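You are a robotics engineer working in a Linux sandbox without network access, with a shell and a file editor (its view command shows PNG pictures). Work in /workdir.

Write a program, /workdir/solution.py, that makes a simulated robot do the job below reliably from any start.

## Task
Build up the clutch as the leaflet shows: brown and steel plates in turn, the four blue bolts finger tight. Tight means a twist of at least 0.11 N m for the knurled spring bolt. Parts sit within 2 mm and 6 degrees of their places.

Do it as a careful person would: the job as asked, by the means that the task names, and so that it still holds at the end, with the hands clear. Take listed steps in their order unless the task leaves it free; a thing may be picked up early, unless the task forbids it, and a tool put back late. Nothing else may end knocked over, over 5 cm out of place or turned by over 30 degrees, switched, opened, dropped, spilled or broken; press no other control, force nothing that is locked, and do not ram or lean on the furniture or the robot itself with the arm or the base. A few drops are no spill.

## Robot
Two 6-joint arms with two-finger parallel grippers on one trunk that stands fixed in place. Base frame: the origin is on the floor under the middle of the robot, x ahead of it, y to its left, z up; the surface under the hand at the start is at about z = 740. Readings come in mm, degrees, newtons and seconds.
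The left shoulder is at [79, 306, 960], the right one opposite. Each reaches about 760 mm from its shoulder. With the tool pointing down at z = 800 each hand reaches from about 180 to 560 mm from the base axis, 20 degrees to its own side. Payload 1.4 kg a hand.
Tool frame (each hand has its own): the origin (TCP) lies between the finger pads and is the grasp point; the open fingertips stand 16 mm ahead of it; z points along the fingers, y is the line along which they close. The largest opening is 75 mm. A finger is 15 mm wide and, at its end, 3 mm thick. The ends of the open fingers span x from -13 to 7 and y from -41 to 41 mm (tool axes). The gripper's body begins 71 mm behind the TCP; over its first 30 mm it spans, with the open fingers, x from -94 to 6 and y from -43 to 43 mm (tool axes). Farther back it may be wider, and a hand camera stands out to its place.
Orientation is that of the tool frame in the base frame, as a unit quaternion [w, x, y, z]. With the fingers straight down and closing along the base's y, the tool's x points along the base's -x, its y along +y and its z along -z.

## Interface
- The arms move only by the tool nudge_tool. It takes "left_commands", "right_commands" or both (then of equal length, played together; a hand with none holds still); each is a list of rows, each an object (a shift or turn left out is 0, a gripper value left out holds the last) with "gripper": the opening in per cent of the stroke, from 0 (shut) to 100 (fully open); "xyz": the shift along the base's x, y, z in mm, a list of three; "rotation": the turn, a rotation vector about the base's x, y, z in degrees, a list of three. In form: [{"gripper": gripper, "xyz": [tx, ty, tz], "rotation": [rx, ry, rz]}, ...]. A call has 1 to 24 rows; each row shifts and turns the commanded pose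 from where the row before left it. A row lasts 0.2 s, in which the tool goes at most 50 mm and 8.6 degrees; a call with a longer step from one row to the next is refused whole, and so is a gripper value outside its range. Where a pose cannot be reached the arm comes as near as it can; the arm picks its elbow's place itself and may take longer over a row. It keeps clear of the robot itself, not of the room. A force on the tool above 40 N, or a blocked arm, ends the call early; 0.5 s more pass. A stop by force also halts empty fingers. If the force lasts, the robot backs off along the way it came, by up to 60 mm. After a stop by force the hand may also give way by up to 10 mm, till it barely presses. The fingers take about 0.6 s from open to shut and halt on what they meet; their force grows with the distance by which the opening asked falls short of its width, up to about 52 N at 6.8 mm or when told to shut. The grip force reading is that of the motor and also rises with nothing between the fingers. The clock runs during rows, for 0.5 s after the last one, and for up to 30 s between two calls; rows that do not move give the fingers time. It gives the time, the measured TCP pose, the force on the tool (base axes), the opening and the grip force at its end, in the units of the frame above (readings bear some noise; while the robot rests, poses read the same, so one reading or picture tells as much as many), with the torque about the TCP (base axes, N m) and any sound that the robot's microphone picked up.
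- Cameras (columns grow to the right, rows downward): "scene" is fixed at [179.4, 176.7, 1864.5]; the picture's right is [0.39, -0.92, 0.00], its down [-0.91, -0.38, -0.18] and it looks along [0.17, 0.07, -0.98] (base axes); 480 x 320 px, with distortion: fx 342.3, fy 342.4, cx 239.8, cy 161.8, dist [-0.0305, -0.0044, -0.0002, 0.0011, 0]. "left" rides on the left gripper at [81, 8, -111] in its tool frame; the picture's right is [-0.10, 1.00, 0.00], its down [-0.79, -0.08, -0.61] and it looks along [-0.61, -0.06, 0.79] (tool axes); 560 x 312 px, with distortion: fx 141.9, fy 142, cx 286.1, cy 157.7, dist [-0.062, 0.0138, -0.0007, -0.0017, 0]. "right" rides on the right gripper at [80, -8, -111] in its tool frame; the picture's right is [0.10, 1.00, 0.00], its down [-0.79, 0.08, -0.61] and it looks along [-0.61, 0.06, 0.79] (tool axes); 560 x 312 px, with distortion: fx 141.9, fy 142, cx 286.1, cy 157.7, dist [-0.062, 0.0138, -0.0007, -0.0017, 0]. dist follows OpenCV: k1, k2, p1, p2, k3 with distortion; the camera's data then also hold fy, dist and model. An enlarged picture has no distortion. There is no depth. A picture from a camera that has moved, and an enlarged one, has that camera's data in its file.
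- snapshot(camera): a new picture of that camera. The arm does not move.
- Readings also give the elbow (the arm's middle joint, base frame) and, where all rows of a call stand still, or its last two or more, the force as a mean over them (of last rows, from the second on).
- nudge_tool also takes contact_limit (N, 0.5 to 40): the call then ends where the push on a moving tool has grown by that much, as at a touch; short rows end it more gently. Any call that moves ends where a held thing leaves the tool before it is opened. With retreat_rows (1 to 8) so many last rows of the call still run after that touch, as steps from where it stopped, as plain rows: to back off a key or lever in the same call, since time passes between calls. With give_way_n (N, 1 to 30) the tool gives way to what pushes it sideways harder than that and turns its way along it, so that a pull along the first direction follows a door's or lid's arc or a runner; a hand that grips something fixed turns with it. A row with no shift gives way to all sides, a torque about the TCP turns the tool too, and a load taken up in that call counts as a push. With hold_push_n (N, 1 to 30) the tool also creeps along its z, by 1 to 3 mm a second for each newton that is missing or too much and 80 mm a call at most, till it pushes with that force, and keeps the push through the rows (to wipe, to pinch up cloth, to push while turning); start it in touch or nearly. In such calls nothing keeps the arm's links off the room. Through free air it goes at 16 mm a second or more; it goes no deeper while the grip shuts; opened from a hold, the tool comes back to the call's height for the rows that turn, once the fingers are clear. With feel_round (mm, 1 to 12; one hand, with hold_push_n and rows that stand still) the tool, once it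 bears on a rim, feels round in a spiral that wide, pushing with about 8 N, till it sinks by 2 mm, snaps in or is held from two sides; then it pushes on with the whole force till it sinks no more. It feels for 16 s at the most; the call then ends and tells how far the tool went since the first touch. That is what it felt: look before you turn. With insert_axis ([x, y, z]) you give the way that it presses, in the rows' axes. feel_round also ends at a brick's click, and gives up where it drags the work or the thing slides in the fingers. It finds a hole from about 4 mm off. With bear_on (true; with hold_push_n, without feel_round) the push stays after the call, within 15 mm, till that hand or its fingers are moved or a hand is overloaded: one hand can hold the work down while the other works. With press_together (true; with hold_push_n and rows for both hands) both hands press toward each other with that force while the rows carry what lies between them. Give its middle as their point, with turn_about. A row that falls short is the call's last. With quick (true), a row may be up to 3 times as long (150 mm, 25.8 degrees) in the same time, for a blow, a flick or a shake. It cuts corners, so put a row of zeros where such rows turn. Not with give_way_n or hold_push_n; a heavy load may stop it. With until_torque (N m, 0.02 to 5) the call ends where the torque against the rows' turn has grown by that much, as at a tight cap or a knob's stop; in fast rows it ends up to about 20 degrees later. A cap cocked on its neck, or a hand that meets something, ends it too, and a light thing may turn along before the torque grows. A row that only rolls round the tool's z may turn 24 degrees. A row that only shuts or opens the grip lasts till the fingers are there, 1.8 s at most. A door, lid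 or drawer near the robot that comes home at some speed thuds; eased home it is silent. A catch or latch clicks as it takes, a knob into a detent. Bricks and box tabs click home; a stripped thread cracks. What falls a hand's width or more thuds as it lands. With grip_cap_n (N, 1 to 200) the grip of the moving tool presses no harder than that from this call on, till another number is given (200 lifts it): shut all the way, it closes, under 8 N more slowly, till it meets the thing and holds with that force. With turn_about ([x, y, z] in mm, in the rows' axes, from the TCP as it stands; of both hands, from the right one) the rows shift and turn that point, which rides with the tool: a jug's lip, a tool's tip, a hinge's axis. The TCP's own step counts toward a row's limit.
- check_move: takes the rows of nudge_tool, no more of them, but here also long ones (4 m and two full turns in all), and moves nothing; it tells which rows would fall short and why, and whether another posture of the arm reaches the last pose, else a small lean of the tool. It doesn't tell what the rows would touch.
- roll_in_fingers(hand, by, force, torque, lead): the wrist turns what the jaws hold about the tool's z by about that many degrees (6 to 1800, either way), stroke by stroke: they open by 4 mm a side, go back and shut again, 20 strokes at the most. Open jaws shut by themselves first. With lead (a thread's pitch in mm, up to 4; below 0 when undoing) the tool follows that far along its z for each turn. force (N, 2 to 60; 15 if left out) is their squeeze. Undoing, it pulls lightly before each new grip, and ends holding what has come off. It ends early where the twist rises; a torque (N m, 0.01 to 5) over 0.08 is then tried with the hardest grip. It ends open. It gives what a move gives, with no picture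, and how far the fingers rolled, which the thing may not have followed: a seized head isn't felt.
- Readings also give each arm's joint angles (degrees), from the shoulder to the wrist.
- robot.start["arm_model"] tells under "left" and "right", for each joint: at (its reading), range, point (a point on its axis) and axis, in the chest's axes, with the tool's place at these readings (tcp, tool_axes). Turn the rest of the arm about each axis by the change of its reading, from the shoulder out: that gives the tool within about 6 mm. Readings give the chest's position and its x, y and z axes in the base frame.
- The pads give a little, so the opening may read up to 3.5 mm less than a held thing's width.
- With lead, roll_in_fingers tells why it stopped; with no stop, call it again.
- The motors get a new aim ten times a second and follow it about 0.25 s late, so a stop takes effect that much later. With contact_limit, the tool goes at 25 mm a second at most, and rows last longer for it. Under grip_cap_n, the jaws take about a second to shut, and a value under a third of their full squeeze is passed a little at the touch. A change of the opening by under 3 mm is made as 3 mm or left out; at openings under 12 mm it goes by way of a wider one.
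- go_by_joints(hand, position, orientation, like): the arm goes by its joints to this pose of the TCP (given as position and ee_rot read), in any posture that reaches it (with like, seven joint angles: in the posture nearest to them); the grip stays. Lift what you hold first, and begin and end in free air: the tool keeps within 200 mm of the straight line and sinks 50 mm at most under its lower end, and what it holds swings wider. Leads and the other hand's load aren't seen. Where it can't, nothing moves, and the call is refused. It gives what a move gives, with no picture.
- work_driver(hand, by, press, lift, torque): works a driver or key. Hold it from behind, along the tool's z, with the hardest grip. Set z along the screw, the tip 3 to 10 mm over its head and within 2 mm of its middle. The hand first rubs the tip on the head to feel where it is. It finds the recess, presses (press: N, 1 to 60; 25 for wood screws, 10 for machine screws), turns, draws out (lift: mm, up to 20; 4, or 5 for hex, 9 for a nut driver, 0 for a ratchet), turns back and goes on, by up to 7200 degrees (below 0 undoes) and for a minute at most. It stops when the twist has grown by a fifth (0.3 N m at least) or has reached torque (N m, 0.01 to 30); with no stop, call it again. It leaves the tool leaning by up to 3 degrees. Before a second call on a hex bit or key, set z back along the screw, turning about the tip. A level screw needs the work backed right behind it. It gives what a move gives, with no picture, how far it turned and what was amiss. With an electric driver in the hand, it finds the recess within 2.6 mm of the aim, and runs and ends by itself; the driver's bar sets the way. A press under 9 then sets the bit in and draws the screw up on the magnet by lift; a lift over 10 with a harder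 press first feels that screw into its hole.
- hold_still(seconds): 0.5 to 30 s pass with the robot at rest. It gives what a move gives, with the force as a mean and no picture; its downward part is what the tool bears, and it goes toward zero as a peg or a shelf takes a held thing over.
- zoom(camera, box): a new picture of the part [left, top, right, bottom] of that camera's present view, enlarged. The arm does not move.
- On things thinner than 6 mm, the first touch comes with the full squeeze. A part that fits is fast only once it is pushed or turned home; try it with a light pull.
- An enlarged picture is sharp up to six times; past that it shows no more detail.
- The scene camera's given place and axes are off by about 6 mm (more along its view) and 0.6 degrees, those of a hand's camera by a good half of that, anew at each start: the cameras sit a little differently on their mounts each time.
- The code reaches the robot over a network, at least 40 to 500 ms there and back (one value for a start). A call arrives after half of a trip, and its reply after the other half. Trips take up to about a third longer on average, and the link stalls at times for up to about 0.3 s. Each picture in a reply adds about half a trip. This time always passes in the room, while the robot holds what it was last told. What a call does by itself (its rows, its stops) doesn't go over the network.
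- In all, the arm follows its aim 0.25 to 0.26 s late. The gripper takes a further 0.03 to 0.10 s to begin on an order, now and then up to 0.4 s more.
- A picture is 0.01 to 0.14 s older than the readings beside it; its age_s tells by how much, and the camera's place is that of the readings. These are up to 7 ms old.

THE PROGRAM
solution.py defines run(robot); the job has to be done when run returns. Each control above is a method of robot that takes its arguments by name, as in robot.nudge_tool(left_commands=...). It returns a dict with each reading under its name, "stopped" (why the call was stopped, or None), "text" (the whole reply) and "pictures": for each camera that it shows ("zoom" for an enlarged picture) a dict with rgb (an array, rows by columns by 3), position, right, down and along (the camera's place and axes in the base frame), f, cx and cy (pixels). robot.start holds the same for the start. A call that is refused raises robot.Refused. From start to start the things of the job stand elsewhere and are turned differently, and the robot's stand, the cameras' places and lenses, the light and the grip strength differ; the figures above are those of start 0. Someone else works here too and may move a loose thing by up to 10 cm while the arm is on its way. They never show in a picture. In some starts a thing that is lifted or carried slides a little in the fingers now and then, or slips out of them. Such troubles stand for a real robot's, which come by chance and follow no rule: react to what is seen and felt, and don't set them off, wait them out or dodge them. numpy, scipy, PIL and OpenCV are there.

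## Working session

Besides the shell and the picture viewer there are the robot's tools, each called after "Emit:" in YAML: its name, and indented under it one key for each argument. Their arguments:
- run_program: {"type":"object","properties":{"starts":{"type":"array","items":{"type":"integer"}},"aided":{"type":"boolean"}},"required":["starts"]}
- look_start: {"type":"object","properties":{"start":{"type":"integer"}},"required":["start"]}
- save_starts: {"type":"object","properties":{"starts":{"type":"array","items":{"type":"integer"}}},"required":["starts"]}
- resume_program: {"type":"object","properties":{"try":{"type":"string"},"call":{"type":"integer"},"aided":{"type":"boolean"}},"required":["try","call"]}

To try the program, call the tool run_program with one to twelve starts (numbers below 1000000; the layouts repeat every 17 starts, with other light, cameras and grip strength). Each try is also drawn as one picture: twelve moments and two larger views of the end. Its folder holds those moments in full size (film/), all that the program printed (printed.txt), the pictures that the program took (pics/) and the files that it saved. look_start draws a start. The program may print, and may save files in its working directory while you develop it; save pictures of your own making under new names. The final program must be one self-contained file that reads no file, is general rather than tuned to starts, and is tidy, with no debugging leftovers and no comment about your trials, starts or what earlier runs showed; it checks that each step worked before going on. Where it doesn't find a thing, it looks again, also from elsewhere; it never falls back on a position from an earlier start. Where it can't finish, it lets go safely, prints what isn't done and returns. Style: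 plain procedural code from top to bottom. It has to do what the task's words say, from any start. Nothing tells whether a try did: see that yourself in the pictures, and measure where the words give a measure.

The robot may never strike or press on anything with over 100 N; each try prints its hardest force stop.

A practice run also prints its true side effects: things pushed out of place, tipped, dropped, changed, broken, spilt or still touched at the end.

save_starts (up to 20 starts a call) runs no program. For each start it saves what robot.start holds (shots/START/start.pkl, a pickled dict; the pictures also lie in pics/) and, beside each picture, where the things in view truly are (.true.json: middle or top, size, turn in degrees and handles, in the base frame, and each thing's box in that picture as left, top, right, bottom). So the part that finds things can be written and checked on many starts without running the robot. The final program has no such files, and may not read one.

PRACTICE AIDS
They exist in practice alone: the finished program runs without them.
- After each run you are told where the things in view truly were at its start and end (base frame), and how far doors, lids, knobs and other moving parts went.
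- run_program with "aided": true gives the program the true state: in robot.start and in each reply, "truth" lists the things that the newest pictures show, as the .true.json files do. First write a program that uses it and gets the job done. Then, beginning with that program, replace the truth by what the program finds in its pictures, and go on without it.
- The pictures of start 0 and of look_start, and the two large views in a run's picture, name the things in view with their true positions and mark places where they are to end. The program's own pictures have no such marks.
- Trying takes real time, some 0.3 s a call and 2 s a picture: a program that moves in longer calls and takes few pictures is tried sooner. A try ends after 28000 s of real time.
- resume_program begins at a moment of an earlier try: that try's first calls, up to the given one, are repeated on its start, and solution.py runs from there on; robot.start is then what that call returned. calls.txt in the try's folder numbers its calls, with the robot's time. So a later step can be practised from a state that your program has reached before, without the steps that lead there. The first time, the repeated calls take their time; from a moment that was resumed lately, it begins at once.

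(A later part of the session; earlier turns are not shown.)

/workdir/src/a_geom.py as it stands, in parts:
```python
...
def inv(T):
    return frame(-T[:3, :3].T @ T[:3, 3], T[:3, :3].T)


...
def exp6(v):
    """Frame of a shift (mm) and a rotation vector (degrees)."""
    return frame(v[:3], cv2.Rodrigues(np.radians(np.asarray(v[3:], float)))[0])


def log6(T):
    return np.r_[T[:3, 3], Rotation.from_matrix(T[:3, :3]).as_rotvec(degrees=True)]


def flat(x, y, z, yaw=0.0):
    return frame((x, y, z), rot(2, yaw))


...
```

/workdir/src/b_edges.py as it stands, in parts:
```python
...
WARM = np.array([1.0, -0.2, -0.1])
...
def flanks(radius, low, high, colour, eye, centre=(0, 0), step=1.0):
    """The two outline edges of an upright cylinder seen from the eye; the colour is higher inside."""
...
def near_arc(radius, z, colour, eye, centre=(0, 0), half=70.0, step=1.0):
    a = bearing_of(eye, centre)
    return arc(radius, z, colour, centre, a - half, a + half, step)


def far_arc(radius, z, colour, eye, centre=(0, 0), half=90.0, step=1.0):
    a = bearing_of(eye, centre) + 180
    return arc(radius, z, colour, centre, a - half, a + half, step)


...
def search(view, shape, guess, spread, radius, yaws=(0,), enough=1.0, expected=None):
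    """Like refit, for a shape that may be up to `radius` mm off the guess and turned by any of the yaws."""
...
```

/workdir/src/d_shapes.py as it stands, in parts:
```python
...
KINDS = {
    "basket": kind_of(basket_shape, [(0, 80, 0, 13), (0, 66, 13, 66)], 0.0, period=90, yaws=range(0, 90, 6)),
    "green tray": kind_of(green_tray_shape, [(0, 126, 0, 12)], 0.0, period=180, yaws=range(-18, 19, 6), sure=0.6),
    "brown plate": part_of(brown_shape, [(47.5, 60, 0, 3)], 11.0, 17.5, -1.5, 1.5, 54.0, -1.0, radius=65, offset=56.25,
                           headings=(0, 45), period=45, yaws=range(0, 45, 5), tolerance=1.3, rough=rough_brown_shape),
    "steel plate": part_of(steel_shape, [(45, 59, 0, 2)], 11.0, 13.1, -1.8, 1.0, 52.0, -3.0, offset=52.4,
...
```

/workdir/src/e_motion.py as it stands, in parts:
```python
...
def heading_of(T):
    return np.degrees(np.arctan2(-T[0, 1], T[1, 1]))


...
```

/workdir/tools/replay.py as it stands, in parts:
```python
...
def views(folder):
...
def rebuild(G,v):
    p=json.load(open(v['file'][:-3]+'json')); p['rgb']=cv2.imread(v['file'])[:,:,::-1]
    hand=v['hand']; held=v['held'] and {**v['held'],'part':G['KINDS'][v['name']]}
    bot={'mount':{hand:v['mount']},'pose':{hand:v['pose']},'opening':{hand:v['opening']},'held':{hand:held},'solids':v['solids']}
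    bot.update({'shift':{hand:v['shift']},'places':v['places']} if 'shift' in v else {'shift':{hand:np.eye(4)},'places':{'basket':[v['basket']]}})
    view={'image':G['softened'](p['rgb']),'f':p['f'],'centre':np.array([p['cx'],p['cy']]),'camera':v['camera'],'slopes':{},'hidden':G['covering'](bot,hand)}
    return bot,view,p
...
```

View /tmp/m.png

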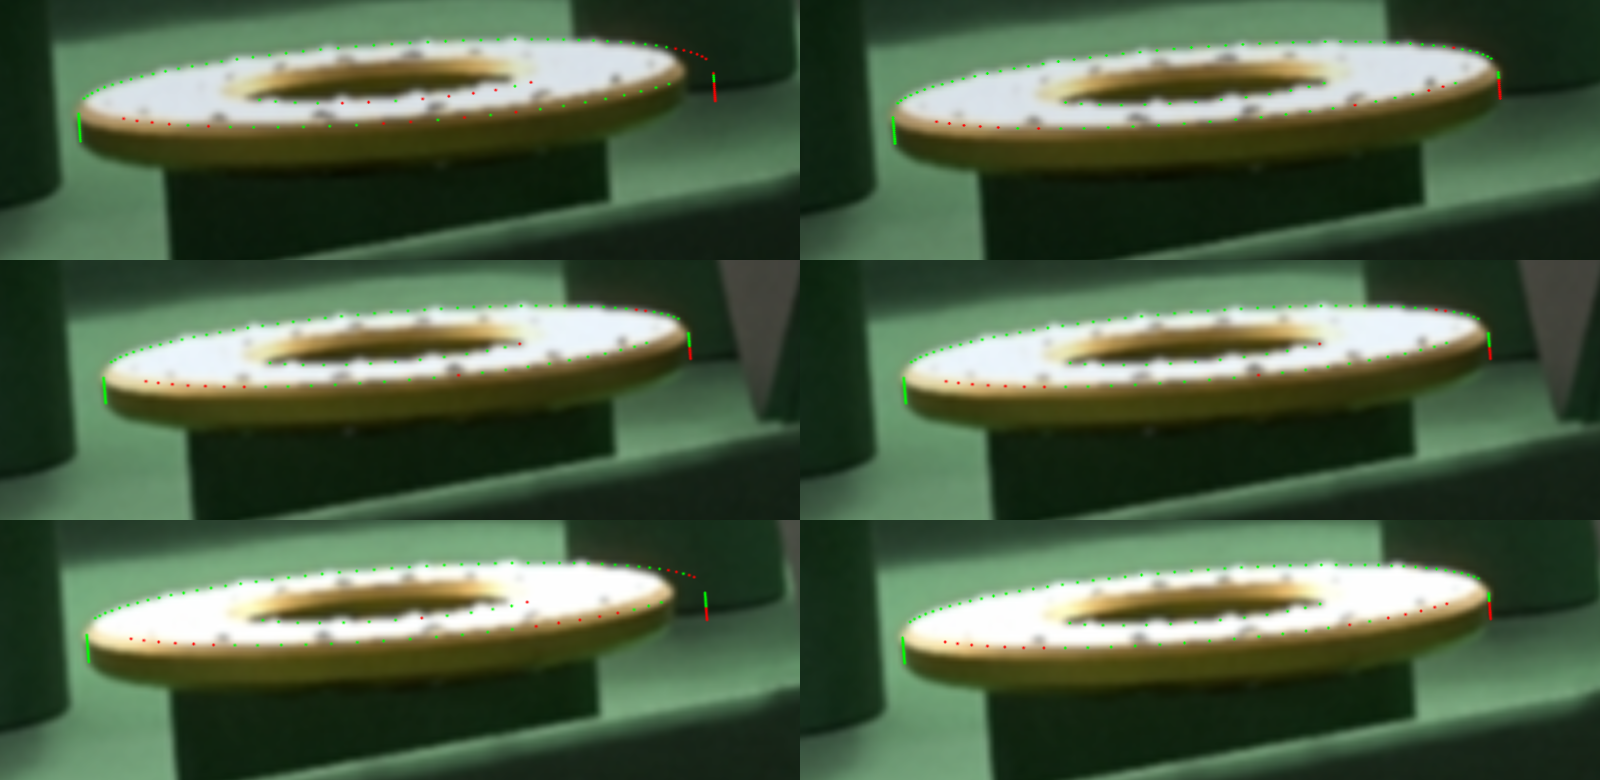

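```bash
cd /workdir; cat > /tmp/g6.py <<'EOF'
exec(open('/tmp/g4.py').read().split('rng=')[0])
BRASS=np.array([1.0,-0.8,-0.2])
def D(eye,top):
    return np.vstack([near_arc(12.7,top-0.1,WARM,eye,half=60,step=1.5),far_arc(12.9,top,WARM,eye,half=88,step=1),near_arc(6.6,top,-WARM,eye,half=60,step=1.5),flanks(13,0.3,top-0.2,BRASS,eye,step=0.06)])
def E(eye,top):
    return np.vstack([near_arc(12.7,top-0.1,WARM,eye,half=60,step=1.5),far_arc(12.9,top,WARM,eye,half=88,step=1),near_arc(12.9,0.1,BRASS,eye,half=88,step=1),near_arc(6.6,top,-WARM,eye,half=60,step=1.5),flanks(13,0.3,top-0.2,BRASS,eye,step=0.06)])
rng=np.random.default_rng(0)
for s in (21,33,19,26,31):
    V=views('/workdir/runs/030_start%d'%s)
    for i,v in enumerate(V):
        if v['name'] in ('needle bearing',) and V[i-1]['name'] is None:
          for u in V[i-3:i]:
            if not u['log'] or not u['log'][0].startswith('part'): continue
            part=KINDS[v['name']]; top=2.0
            bot,view,p=rebuild(G,u); guess=V[i-1]['pose']@v['held']['taken']; H=flat(0,0,0,heading_of(inv(guess)@u['pose']))
            out=[]; P=[guess@H@exp6(np.r_[rng.normal(size=3)*[3,2,2],0,0,0])@inv(H) for k in range(8)]
            for f in (C,D,E):
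                shape=lambda e:f(e,top); r=[]
                for g in P:
                    T,sh=search(view,shape,g,(5,5,5,.6,.6,3),7,enough=0.9); r.append((sh,log6(inv(guess@H)@T@H)[0]))
                r=np.array(r); out.append('%.2f %4.1f (%4.1f..%4.1f)'%(r[:,0].mean(),np.median(r[:,1]),r[:,1].min(),r[:,1].max()))
            print(s,u['call'],v['name'][:6],' | '.join(out))
EOF
python3 /tmp/g6.py
```

```text
21 330 needle 0.85  6.7 ( 6.6.. 6.9) | 0.83  7.5 (-3.4.. 8.9) | 0.81  8.1 ( 7.4.. 9.3)
21 332 needle 0.88  6.1 ( 6.1.. 6.2) | 0.89  6.7 ( 6.6.. 7.1) | 0.83  6.7 ( 6.7.. 6.8)
21 334 needle 0.83 -1.5 (-1.6..-1.4) | 0.81  6.6 ( 6.6.. 6.7) | 0.81  6.5 ( 6.5.. 6.5)
33 347 needle 0.85  5.2 ( 5.1.. 5.3) | 0.92  5.7 ( 5.7.. 5.7) | 0.97  5.6 ( 5.6.. 5.7)
33 349 needle 0.85  4.8 ( 4.8.. 4.9) | 0.93  5.3 ( 5.3.. 5.3) | 0.91  5.2 ( 5.2.. 5.2)
33 351 needle 0.86  5.0 ( 5.0.. 5.1) | 0.91  5.2 ( 5.2.. 5.3) | 0.91  5.2 ( 5.1.. 5.2)
19 390 needle 0.99  1.5 ( 1.5.. 1.6) | 0.98  1.3 ( 1.3.. 1.3) | 0.99  1.9 ( 1.8.. 1.9)
19 392 needle 0.91  0.9 ( 0.8.. 0.9) | 0.97  1.1 ( 1.1.. 1.1) | 0.96  1.2 ( 1.2.. 1.2)
26 291 needle 1.00  2.0 ( 2.0.. 2.0) | 1.00  1.8 ( 1.7.. 1.8) | 0.98  2.1 ( 2.1.. 2.2)
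26 293 needle 1.00  1.9 ( 1.8.. 1.9) | 1.00  1.6 ( 1.6.. 1.7) | 0.97  1.8 ( 1.8.. 1.9)
26 295 needle 1.00  1.9 ( 1.8.. 1.9) | 1.00  1.7 ( 1.7.. 1.7) | 0.97  2.0 ( 2.0.. 2.0)
31 401 needle 1.00  0.5 ( 0.5.. 0.5) | 0.97  0.8 ( 0.8.. 0.8) | 1.00  0.9 ( 0.9.. 1.0)
31 403 needle 1.00  0.7 ( 0.7.. 0.8) | 1.00  1.1 ( 1.1.. 1.1) | 1.00  1.3 ( 1.2.. 1.3)
```

```bash
cd /workdir; ls; wc -l src/*; cat build.sh; cat src/a_geom.py src/b_edges.py
```

```text
build.sh
explore_lib.py
old
pics
runs
shots
solution.py
src
start0
tools
   59 src/a_geom.py
  247 src/b_edges.py
   42 src/c_arm.py
  227 src/d_shapes.py
  160 src/e_motion.py
   90 src/f_look.py
  186 src/g_find.py
  351 src/h_handle.py
   92 src/ha_seat.py
  135 src/i_bolts.py
   79 src/j_main.py
   59 src/z_dev.py
 1727 total
#!/bin/bash
# usage: build.sh extra files...  (concatenates $(ls src/[a-y]*_*.py | LC_ALL=C sort), dev hooks and the given files into solution.py)
cd /workdir; cat $(ls src/[a-y]*_*.py | LC_ALL=C sort) src/z_dev.py "$@" > solution.py; python3 -c "import ast;ast.parse(open('solution.py').read())"
import numpy as np
import cv2
from scipy.spatial.transform import Rotation


# ---------------------------------------------------------------- geometry

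def rot(axis, degrees):
    """Rotation matrix about the x, y or z axis (0, 1, 2)."""
    c, s = np.cos(np.radians(degrees)), np.sin(np.radians(degrees))
    i, j = (axis + 1) % 3, (axis + 2) % 3
    R = np.eye(3)
    R[i, i], R[i, j], R[j, i], R[j, j] = c, -s, s, c
    return R


def frame(position=(0, 0, 0), R=None):
    T = np.eye(4)
    T[:3, 3] = position
    if R is not None:
        T[:3, :3] = R
    return T


def inv(T):
    return frame(-T[:3, :3].T @ T[:3, 3], T[:3, :3].T)


def apply(T, points):
    return np.asarray(points, float) @ T[:3, :3].T + T[:3, 3]


def exp6(v):
    """Frame of a shift (mm) and a rotation vector (degrees)."""
    return frame(v[:3], cv2.Rodrigues(np.radians(np.asarray(v[3:], float)))[0])


def log6(T):
    return np.r_[T[:3, 3], Rotation.from_matrix(T[:3, :3]).as_rotvec(degrees=True)]


def flat(x, y, z, yaw=0.0):
    return frame((x, y, z), rot(2, yaw))


def yaw_of(T):
    return np.degrees(np.arctan2(T[1, 0] - T[0, 1], T[0, 0] + T[1, 1]))


def tilt_of(T):
    return np.degrees(np.arccos(np.clip(T[2, 2], -1, 1)))


def wrap(angle, period=360.0):
    return (angle + period / 2) % period - period / 2


def polar(radius, degrees, z=0.0):
    return np.array([radius * np.cos(np.radians(degrees)), radius * np.sin(np.radians(degrees)), z])


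# ---------------------------------------------------------------- fitting shapes to pictures
# An edge sample is a row: point (3), tangent (3), colour weights (3).  The weighted colour is
# higher on the tangent's left as seen from outside; weights of zero accept any contrast.

LIGHT = np.array([1.0, 1.0, 1.0]) / 3
RED = np.array([1.0, -0.6, -0.4])
BLUE = np.array([-0.7, -0.3, 1.0])
NOT_GREEN = np.array([0.6, -1.0, 0.4])
BROWN = np.array([1.0, -1.4, 0.3])
GREEN = -NOT_GREEN
WARM = np.array([1.0, -0.2, -0.1])
PALE = np.array([0.0, 0.0, 1.0])
ANY = np.zeros(3)


def arc(radius, z, colour, centre=(0, 0), start=0.0, end=360.0, step=1.5):
    """Samples of a level arc; the colour is higher inside it."""
    count = max(2, int(np.radians(end - start) * radius / step))
    a = np.radians(start + (np.arange(count) + 0.5) / count * (end - start))
    c, s, zero = np.cos(a), np.sin(a), np.zeros(count)
    return np.c_[centre[0] + radius * c, centre[1] + radius * s, zero + z, -s, c, zero, np.tile(colour, (count, 1))]


def line(a, b, colour, step=1.5):
    a, b = np.asarray(a, float), np.asarray(b, float)
    length = np.linalg.norm(b - a)
    count = max(1, int(round(length / step)))
    along = (np.arange(count)[:, None] + 0.5) / count
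    return np.c_[a + along * (b - a), np.tile((b - a) / length, (count, 1)), np.tile(colour, (count, 1))]


def repeated(edges, count, first=0.0):
    """The samples, repeated evenly round the z axis."""
    turns = [rot(2, first + 360.0 * i / count).T for i in range(count)]
    return np.vstack([np.c_[edges[:, :3] @ R, edges[:, 3:6] @ R, edges[:, 6:]] for R in turns])


def bearing_of(eye, centre=(0, 0)):
    return np.degrees(np.arctan2(eye[1] - centre[1], eye[0] - centre[0]))


def flanks(radius, low, high, colour, eye, centre=(0, 0), step=1.0):
    """The two outline edges of an upright cylinder seen from the eye; the colour is higher inside."""
    middle = np.array([centre[0], centre[1], 0.0])
    half = np.degrees(np.arccos(min(1.0, radius / max(1e-6, np.hypot(*(eye[:2] - middle[:2]))))))
    a = bearing_of(eye, centre)
    return np.vstack([line(middle + polar(radius, a + half, low), middle + polar(radius, a + half, high), colour, step),
                      line(middle + polar(radius, a - half, high), middle + polar(radius, a - half, low), colour, step)])


def near_arc(radius, z, colour, eye, centre=(0, 0), half=70.0, step=1.0):
    a = bearing_of(eye, centre)
    return arc(radius, z, colour, centre, a - half, a + half, step)


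def far_arc(radius, z, colour, eye, centre=(0, 0), half=90.0, step=1.0):
    a = bearing_of(eye, centre) + 180
    return arc(radius, z, colour, centre, a - half, a + half, step)


def behind_tube(points, eye, outer, low, high, inner=0.0, centre=(0, 0)):
    """Which points are hidden from the eye by an upright tube or cylinder."""
    ray = eye - points
    start = points[:, :2] - centre
    rise = np.where(np.abs(ray[:, 2]) < 1e-6, 1e-6, ray[:, 2])
    t0, t1 = (low - points[:, 2]) / rise, (high - points[:, 2]) / rise
    first = np.maximum(np.minimum(t0, t1), 1.2 / np.linalg.norm(ray, axis=1))
    last = np.minimum(np.maximum(t0, t1), 1.0)
    nearest = np.clip(-(start * ray[:, :2]).sum(1) / np.maximum((ray[:, :2] ** 2).sum(1), 1e-9), first, last)
    least, at_first, at_last = [np.linalg.norm(start + t[:, None] * ray[:, :2], axis=1) for t in (nearest, first, last)]
    return (first < last) & (least < outer) & (np.maximum(at_first, at_last) > inner)


def behind_solids(points, eye, solids):
    """Which points are hidden from the eye by upright tubes, each (centre, inner, outer, low, high)."""
    covered = np.zeros(len(points), bool)
    for centre, inner, outer, low, high in solids:
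        covered |= behind_tube(points, eye, outer + 0.5, low, high, inner - 0.5, centre)
    return covered


# A view is an undistorted picture: its image, focal length, centre, the camera's pose, and a test for covered points.

def softened(rgb):
    return cv2.GaussianBlur(np.asarray(rgb, np.float32), (0, 0), 0.7)


def project(view, points):
    seen = apply(inv(view["camera"]), points)
    return seen[..., :2] / np.maximum(seen[..., 2:], 1.0) * view["f"] + view["centre"]


def ray_of(view, pixel):
    ray = view["camera"][:3, :3] @ np.r_[(pixel - view["centre"]) / view["f"], 1.0]
    return ray / np.linalg.norm(ray)


def sample(image, pixels):
    shape = pixels.shape[:-1]
    grid = pixels.reshape(shape[0], -1, 2).astype(np.float32)
    return cv2.remap(image, grid, None, cv2.INTER_LINEAR, borderMode=cv2.BORDER_REPLICATE).reshape(*shape, -1)


def in_picture(view, pixels, margin=3):
    height, width = view["image"].shape[:2]
    return (pixels > margin).all(-1) & (pixels[..., 0] < width - 1 - margin) & (pixels[..., 1] < height - 1 - margin)


def close_up(view, point, half, detail):
    """What lies within `half` mm of a point, as a camera turned toward it would show it with `detail` mm to a pixel."""
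    toward = apply(inv(view["camera"]), point)
    distance = np.linalg.norm(toward)
    R = Rotation.align_vectors([toward], [[0, 0, 1]])[0].as_matrix()
    size, fine = int(2 * half / detail), int(np.ceil(0.8 * detail * view["f"] / toward[2].clip(0.3 * distance)))
    lenses = [np.array([[f, 0, u], [0, f, v], [0, 0, 1]]) for f, (u, v) in
              ((view["f"], view["centre"]), (fine * distance / detail, [(size * fine - 1) / 2] * 2))]
    image = cv2.warpPerspective(view["image"], lenses[0] @ R @ np.linalg.inv(lenses[1]), (size * fine,) * 2,
                                flags=cv2.INTER_LINEAR | cv2.WARP_INVERSE_MAP, borderMode=cv2.BORDER_REPLICATE)
    return {"image": softened(cv2.resize(image, (size, size), interpolation=cv2.INTER_AREA)), "f": distance / detail,
            "centre": np.full(2, (size - 1) / 2), "camera": view["camera"] @ frame(R=R), "hidden": view["hidden"], "slopes": {}}


def visible(view, shape, T):
    """The samples of a shape at T that nothing covers.  shape(eye) gives them all, for an eye in the shape's frame."""
    edges = shape(apply(inv(T), view["camera"][:3, 3]))
    return edges[~view["hidden"](apply(T, edges[:, :3]))]


def edges_in_view(view, T, edges):
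    """The samples that fall into the picture, with their pixels and normals."""
    points = apply(T, edges[:, :3])
    pixels, depth = project(view, points), apply(inv(view["camera"]), points)[:, 2]
    tangent = project(view, points + 0.1 * edges[:, 3:6] @ T[:3, :3].T) - pixels
    length = np.linalg.norm(tangent, axis=1)
    keep = in_picture(view, pixels) & (depth > 20) & (length * depth > 0.02 * view["f"])
    tangent = tangent[keep] / length[keep, None]
    return edges[keep], pixels[keep], np.c_[tangent[:, 1], -tangent[:, 0]]


def match_edges(view, pixels, normals, colours, reach):
    """For each sample, the offset along its normal to the best edge within reach, and that edge's strength."""
    steps = np.arange(-np.ceil(reach) - 2, np.ceil(reach) + 3)
    along = np.c_[-normals[:, 1], normals[:, 0]]
    where = pixels[:, None] + steps[None, :, None] * normals[:, None]
    profile = sum(sample(view["image"], where + k * along[:, None]) for k in (-1.2, 0.0, 1.2)) / 3
    slope = (profile[:, 2:] - profile[:, :-2]) / 2
    signed = np.abs(colours).sum(1) > 0
    response = np.where(signed[:, None], (slope * colours[:, None]).sum(2), np.linalg.norm(slope, axis=2) / 1.7)
    before, at, after = response[:, :-2], response[:, 1:-1], response[:, 2:]
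    strength = at / (profile[:, 2:-2].mean(2) + 25)
    peak = (at >= before) & (at > after) & (strength > 0.008)
    rating = np.where(peak, np.sqrt(np.maximum(strength, 0)) * np.exp(-0.5 * (steps[2:-2] / (0.75 * reach)) ** 2), 0)
    rows, best = np.arange(len(pixels)), rating.argmax(1)
    b, m, a = before[rows, best], at[rows, best], after[rows, best]
    offset = steps[2:-2][best] + np.clip(0.5 * (b - a) / np.minimum(b - 2 * m + a, -1e-6), -0.5, 0.5)
    return offset, np.where(rating[rows, best] > 0, strength[rows, best], 0.0)


def fit_edges(view, edges, T, spread, reaches, expected):
    """Moves the pose T till the samples lie on the picture's edges, looking less far (in pixels) in each round.
    It is drawn toward `expected`, with `spread` as its standard deviations or its information matrix.
    Gives the pose and the share of samples that met an edge."""
    prior = np.diag(1.0 / np.asarray(spread, float) ** 2) if np.ndim(spread) == 1 else spread
    for reach in reaches:
        shown, pixels, normals = edges_in_view(view, T, edges)
        if len(shown) < 25:
            return T, 0.0
        offset, strength = match_edges(view, pixels, normals, shown[:, 6:], reach)
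        seen = inv(view["camera"]) @ T
        points = apply(seen, shown[:, :3])
        pull = (np.c_[normals, -(normals * points[:, :2]).sum(1) / points[:, 2]] * view["f"] / points[:, 2:]) @ seen[:3, :3]
        rows = np.c_[pull, np.radians(np.cross(shown[:, :3], pull))]
        drift, step = log6(inv(expected) @ T), np.zeros(6)
        for width in (1.2 * reach, 0.8 * reach, max(1.2, 0.5 * reach)):
            weight = np.minimum(strength / 0.03, 1.0) * np.maximum(0, 1 - ((offset - rows @ step) / width) ** 2) ** 2
            weight /= max(1.0, 0.5 * reach) ** 2
            step = np.linalg.solve(rows.T @ (rows * weight[:, None]) + prior, rows.T @ (weight * offset) - prior @ drift)
        T = T @ exp6(step)
    return T, float(((strength > 0) & (np.abs(offset - rows @ step) < np.maximum(1.0, 0.22 * view["f"] / points[:, 2]))).mean())


def slope_maps(view, colour, blur):
    """Softened and evened gradients of one colour weighting, kept with the view."""
    key = (tuple(colour), blur)
    if key not in view["slopes"]:
        weights = colour if colour.any() else LIGHT
        plain = cv2.GaussianBlur(view["image"] @ weights.astype(np.float32), (0, 0), blur)
        level = cv2.GaussianBlur(view["image"] @ LIGHT.astype(np.float32), (0, 0), 2 * blur) + 25
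        gx, gy = [cv2.Sobel(plain, cv2.CV_32F, *d, scale=blur / 8) / level for d in ((1, 0), (0, 1))]
        size = np.hypot(gx, gy) + 0.03
        view["slopes"][key] = (gx / size, gy / size)
    return view["slopes"][key]


def shifted_poses(view, edges, T, radius, count=2, blur=2.0):
    """Slides the samples over the picture by up to `radius` pixels; gives the best (likeness, pose) pairs."""
    edges, pixels, normals = edges_in_view(view, T, edges)
    if len(edges) < 25:
        return []
    pick = np.linspace(0, len(edges) - 1, min(len(edges), 220)).astype(int)
    step = max(1, int(round(blur)))
    radius = int(radius) // step * step
    likeness = np.zeros((2 * radius // step + 1,) * 2, np.float32)
    padded = {}
    for (u, v), (nx, ny), colour in zip(np.round(pixels[pick]).astype(int), normals[pick].tolist(), map(tuple, edges[pick, 6:])):
        if colour not in padded:
            padded[colour] = [np.pad(g, radius) for g in slope_maps(view, np.array(colour), blur)]
        gx, gy = [g[v:v + 2 * radius + 1:step, u:u + 2 * radius + 1:step] for g in padded[colour]]
        response = gx * nx + gy * ny
        likeness += response * np.abs(response) if any(colour) else 0.6 * response ** 2
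    peaks = np.argwhere(likeness >= cv2.dilate(likeness, np.ones((5, 5), np.uint8)))
    middle, eye = apply(T, edges[:, :3].mean(0)), view["camera"][:3, 3]
    poses = []
    for row, column in peaks[np.argsort(-likeness[tuple(peaks.T)])[:count]]:
        ray = ray_of(view, project(view, middle) + np.array([column, row]) * step - radius)
        poses.append((float(likeness[row, column]) / len(pick), frame(eye + ray * np.linalg.norm(middle - eye) - middle) @ T))
    return poses


def refit(view, shape, guess, spread, expected=None, first=(12, 9, 6, 5)):
    """The shape's pose near the guess, and the share of its outline that was seen there."""
    T, expected = guess, guess if expected is None else expected
    for reaches in (first, (4, 3, 2, 2)):
        T, share = fit_edges(view, visible(view, shape, T), T, spread, reaches, expected)
    return T, share


def search(view, shape, guess, spread, radius, yaws=(0,), enough=1.0, expected=None):
    """Like refit, for a shape that may be up to `radius` mm off the guess and turned by any of the yaws."""
    best, wide = refit(view, shape, guess, spread, expected), radius > 12
    for again in range(1 + wide):
        if best[1] >= enough:
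            break
        start = best[0] if again else guess
        sight = start[:3, 3] - view["camera"][:3, 3]
        distance = np.linalg.norm(sight)
        found = []
        for yaw in yaws:
            for farther in range(-10 - 10 * wide, 11 + 10 * wide, 10) if distance < 400 else (0,):
                T = frame(sight / distance * farther) @ start @ flat(0, 0, 0, yaw)
                found += shifted_poses(view, visible(view, shape, T), T, min(150, radius * view["f"] / distance))
        for _, T in sorted(found, key=lambda pair: -pair[0])[:4]:
            if best[1] < enough:
                best = max(best, refit(view, shape, T, spread, expected, (9, 6, 5) if wide else (6, 5)), key=lambda fit: fit[1])
    return best
```

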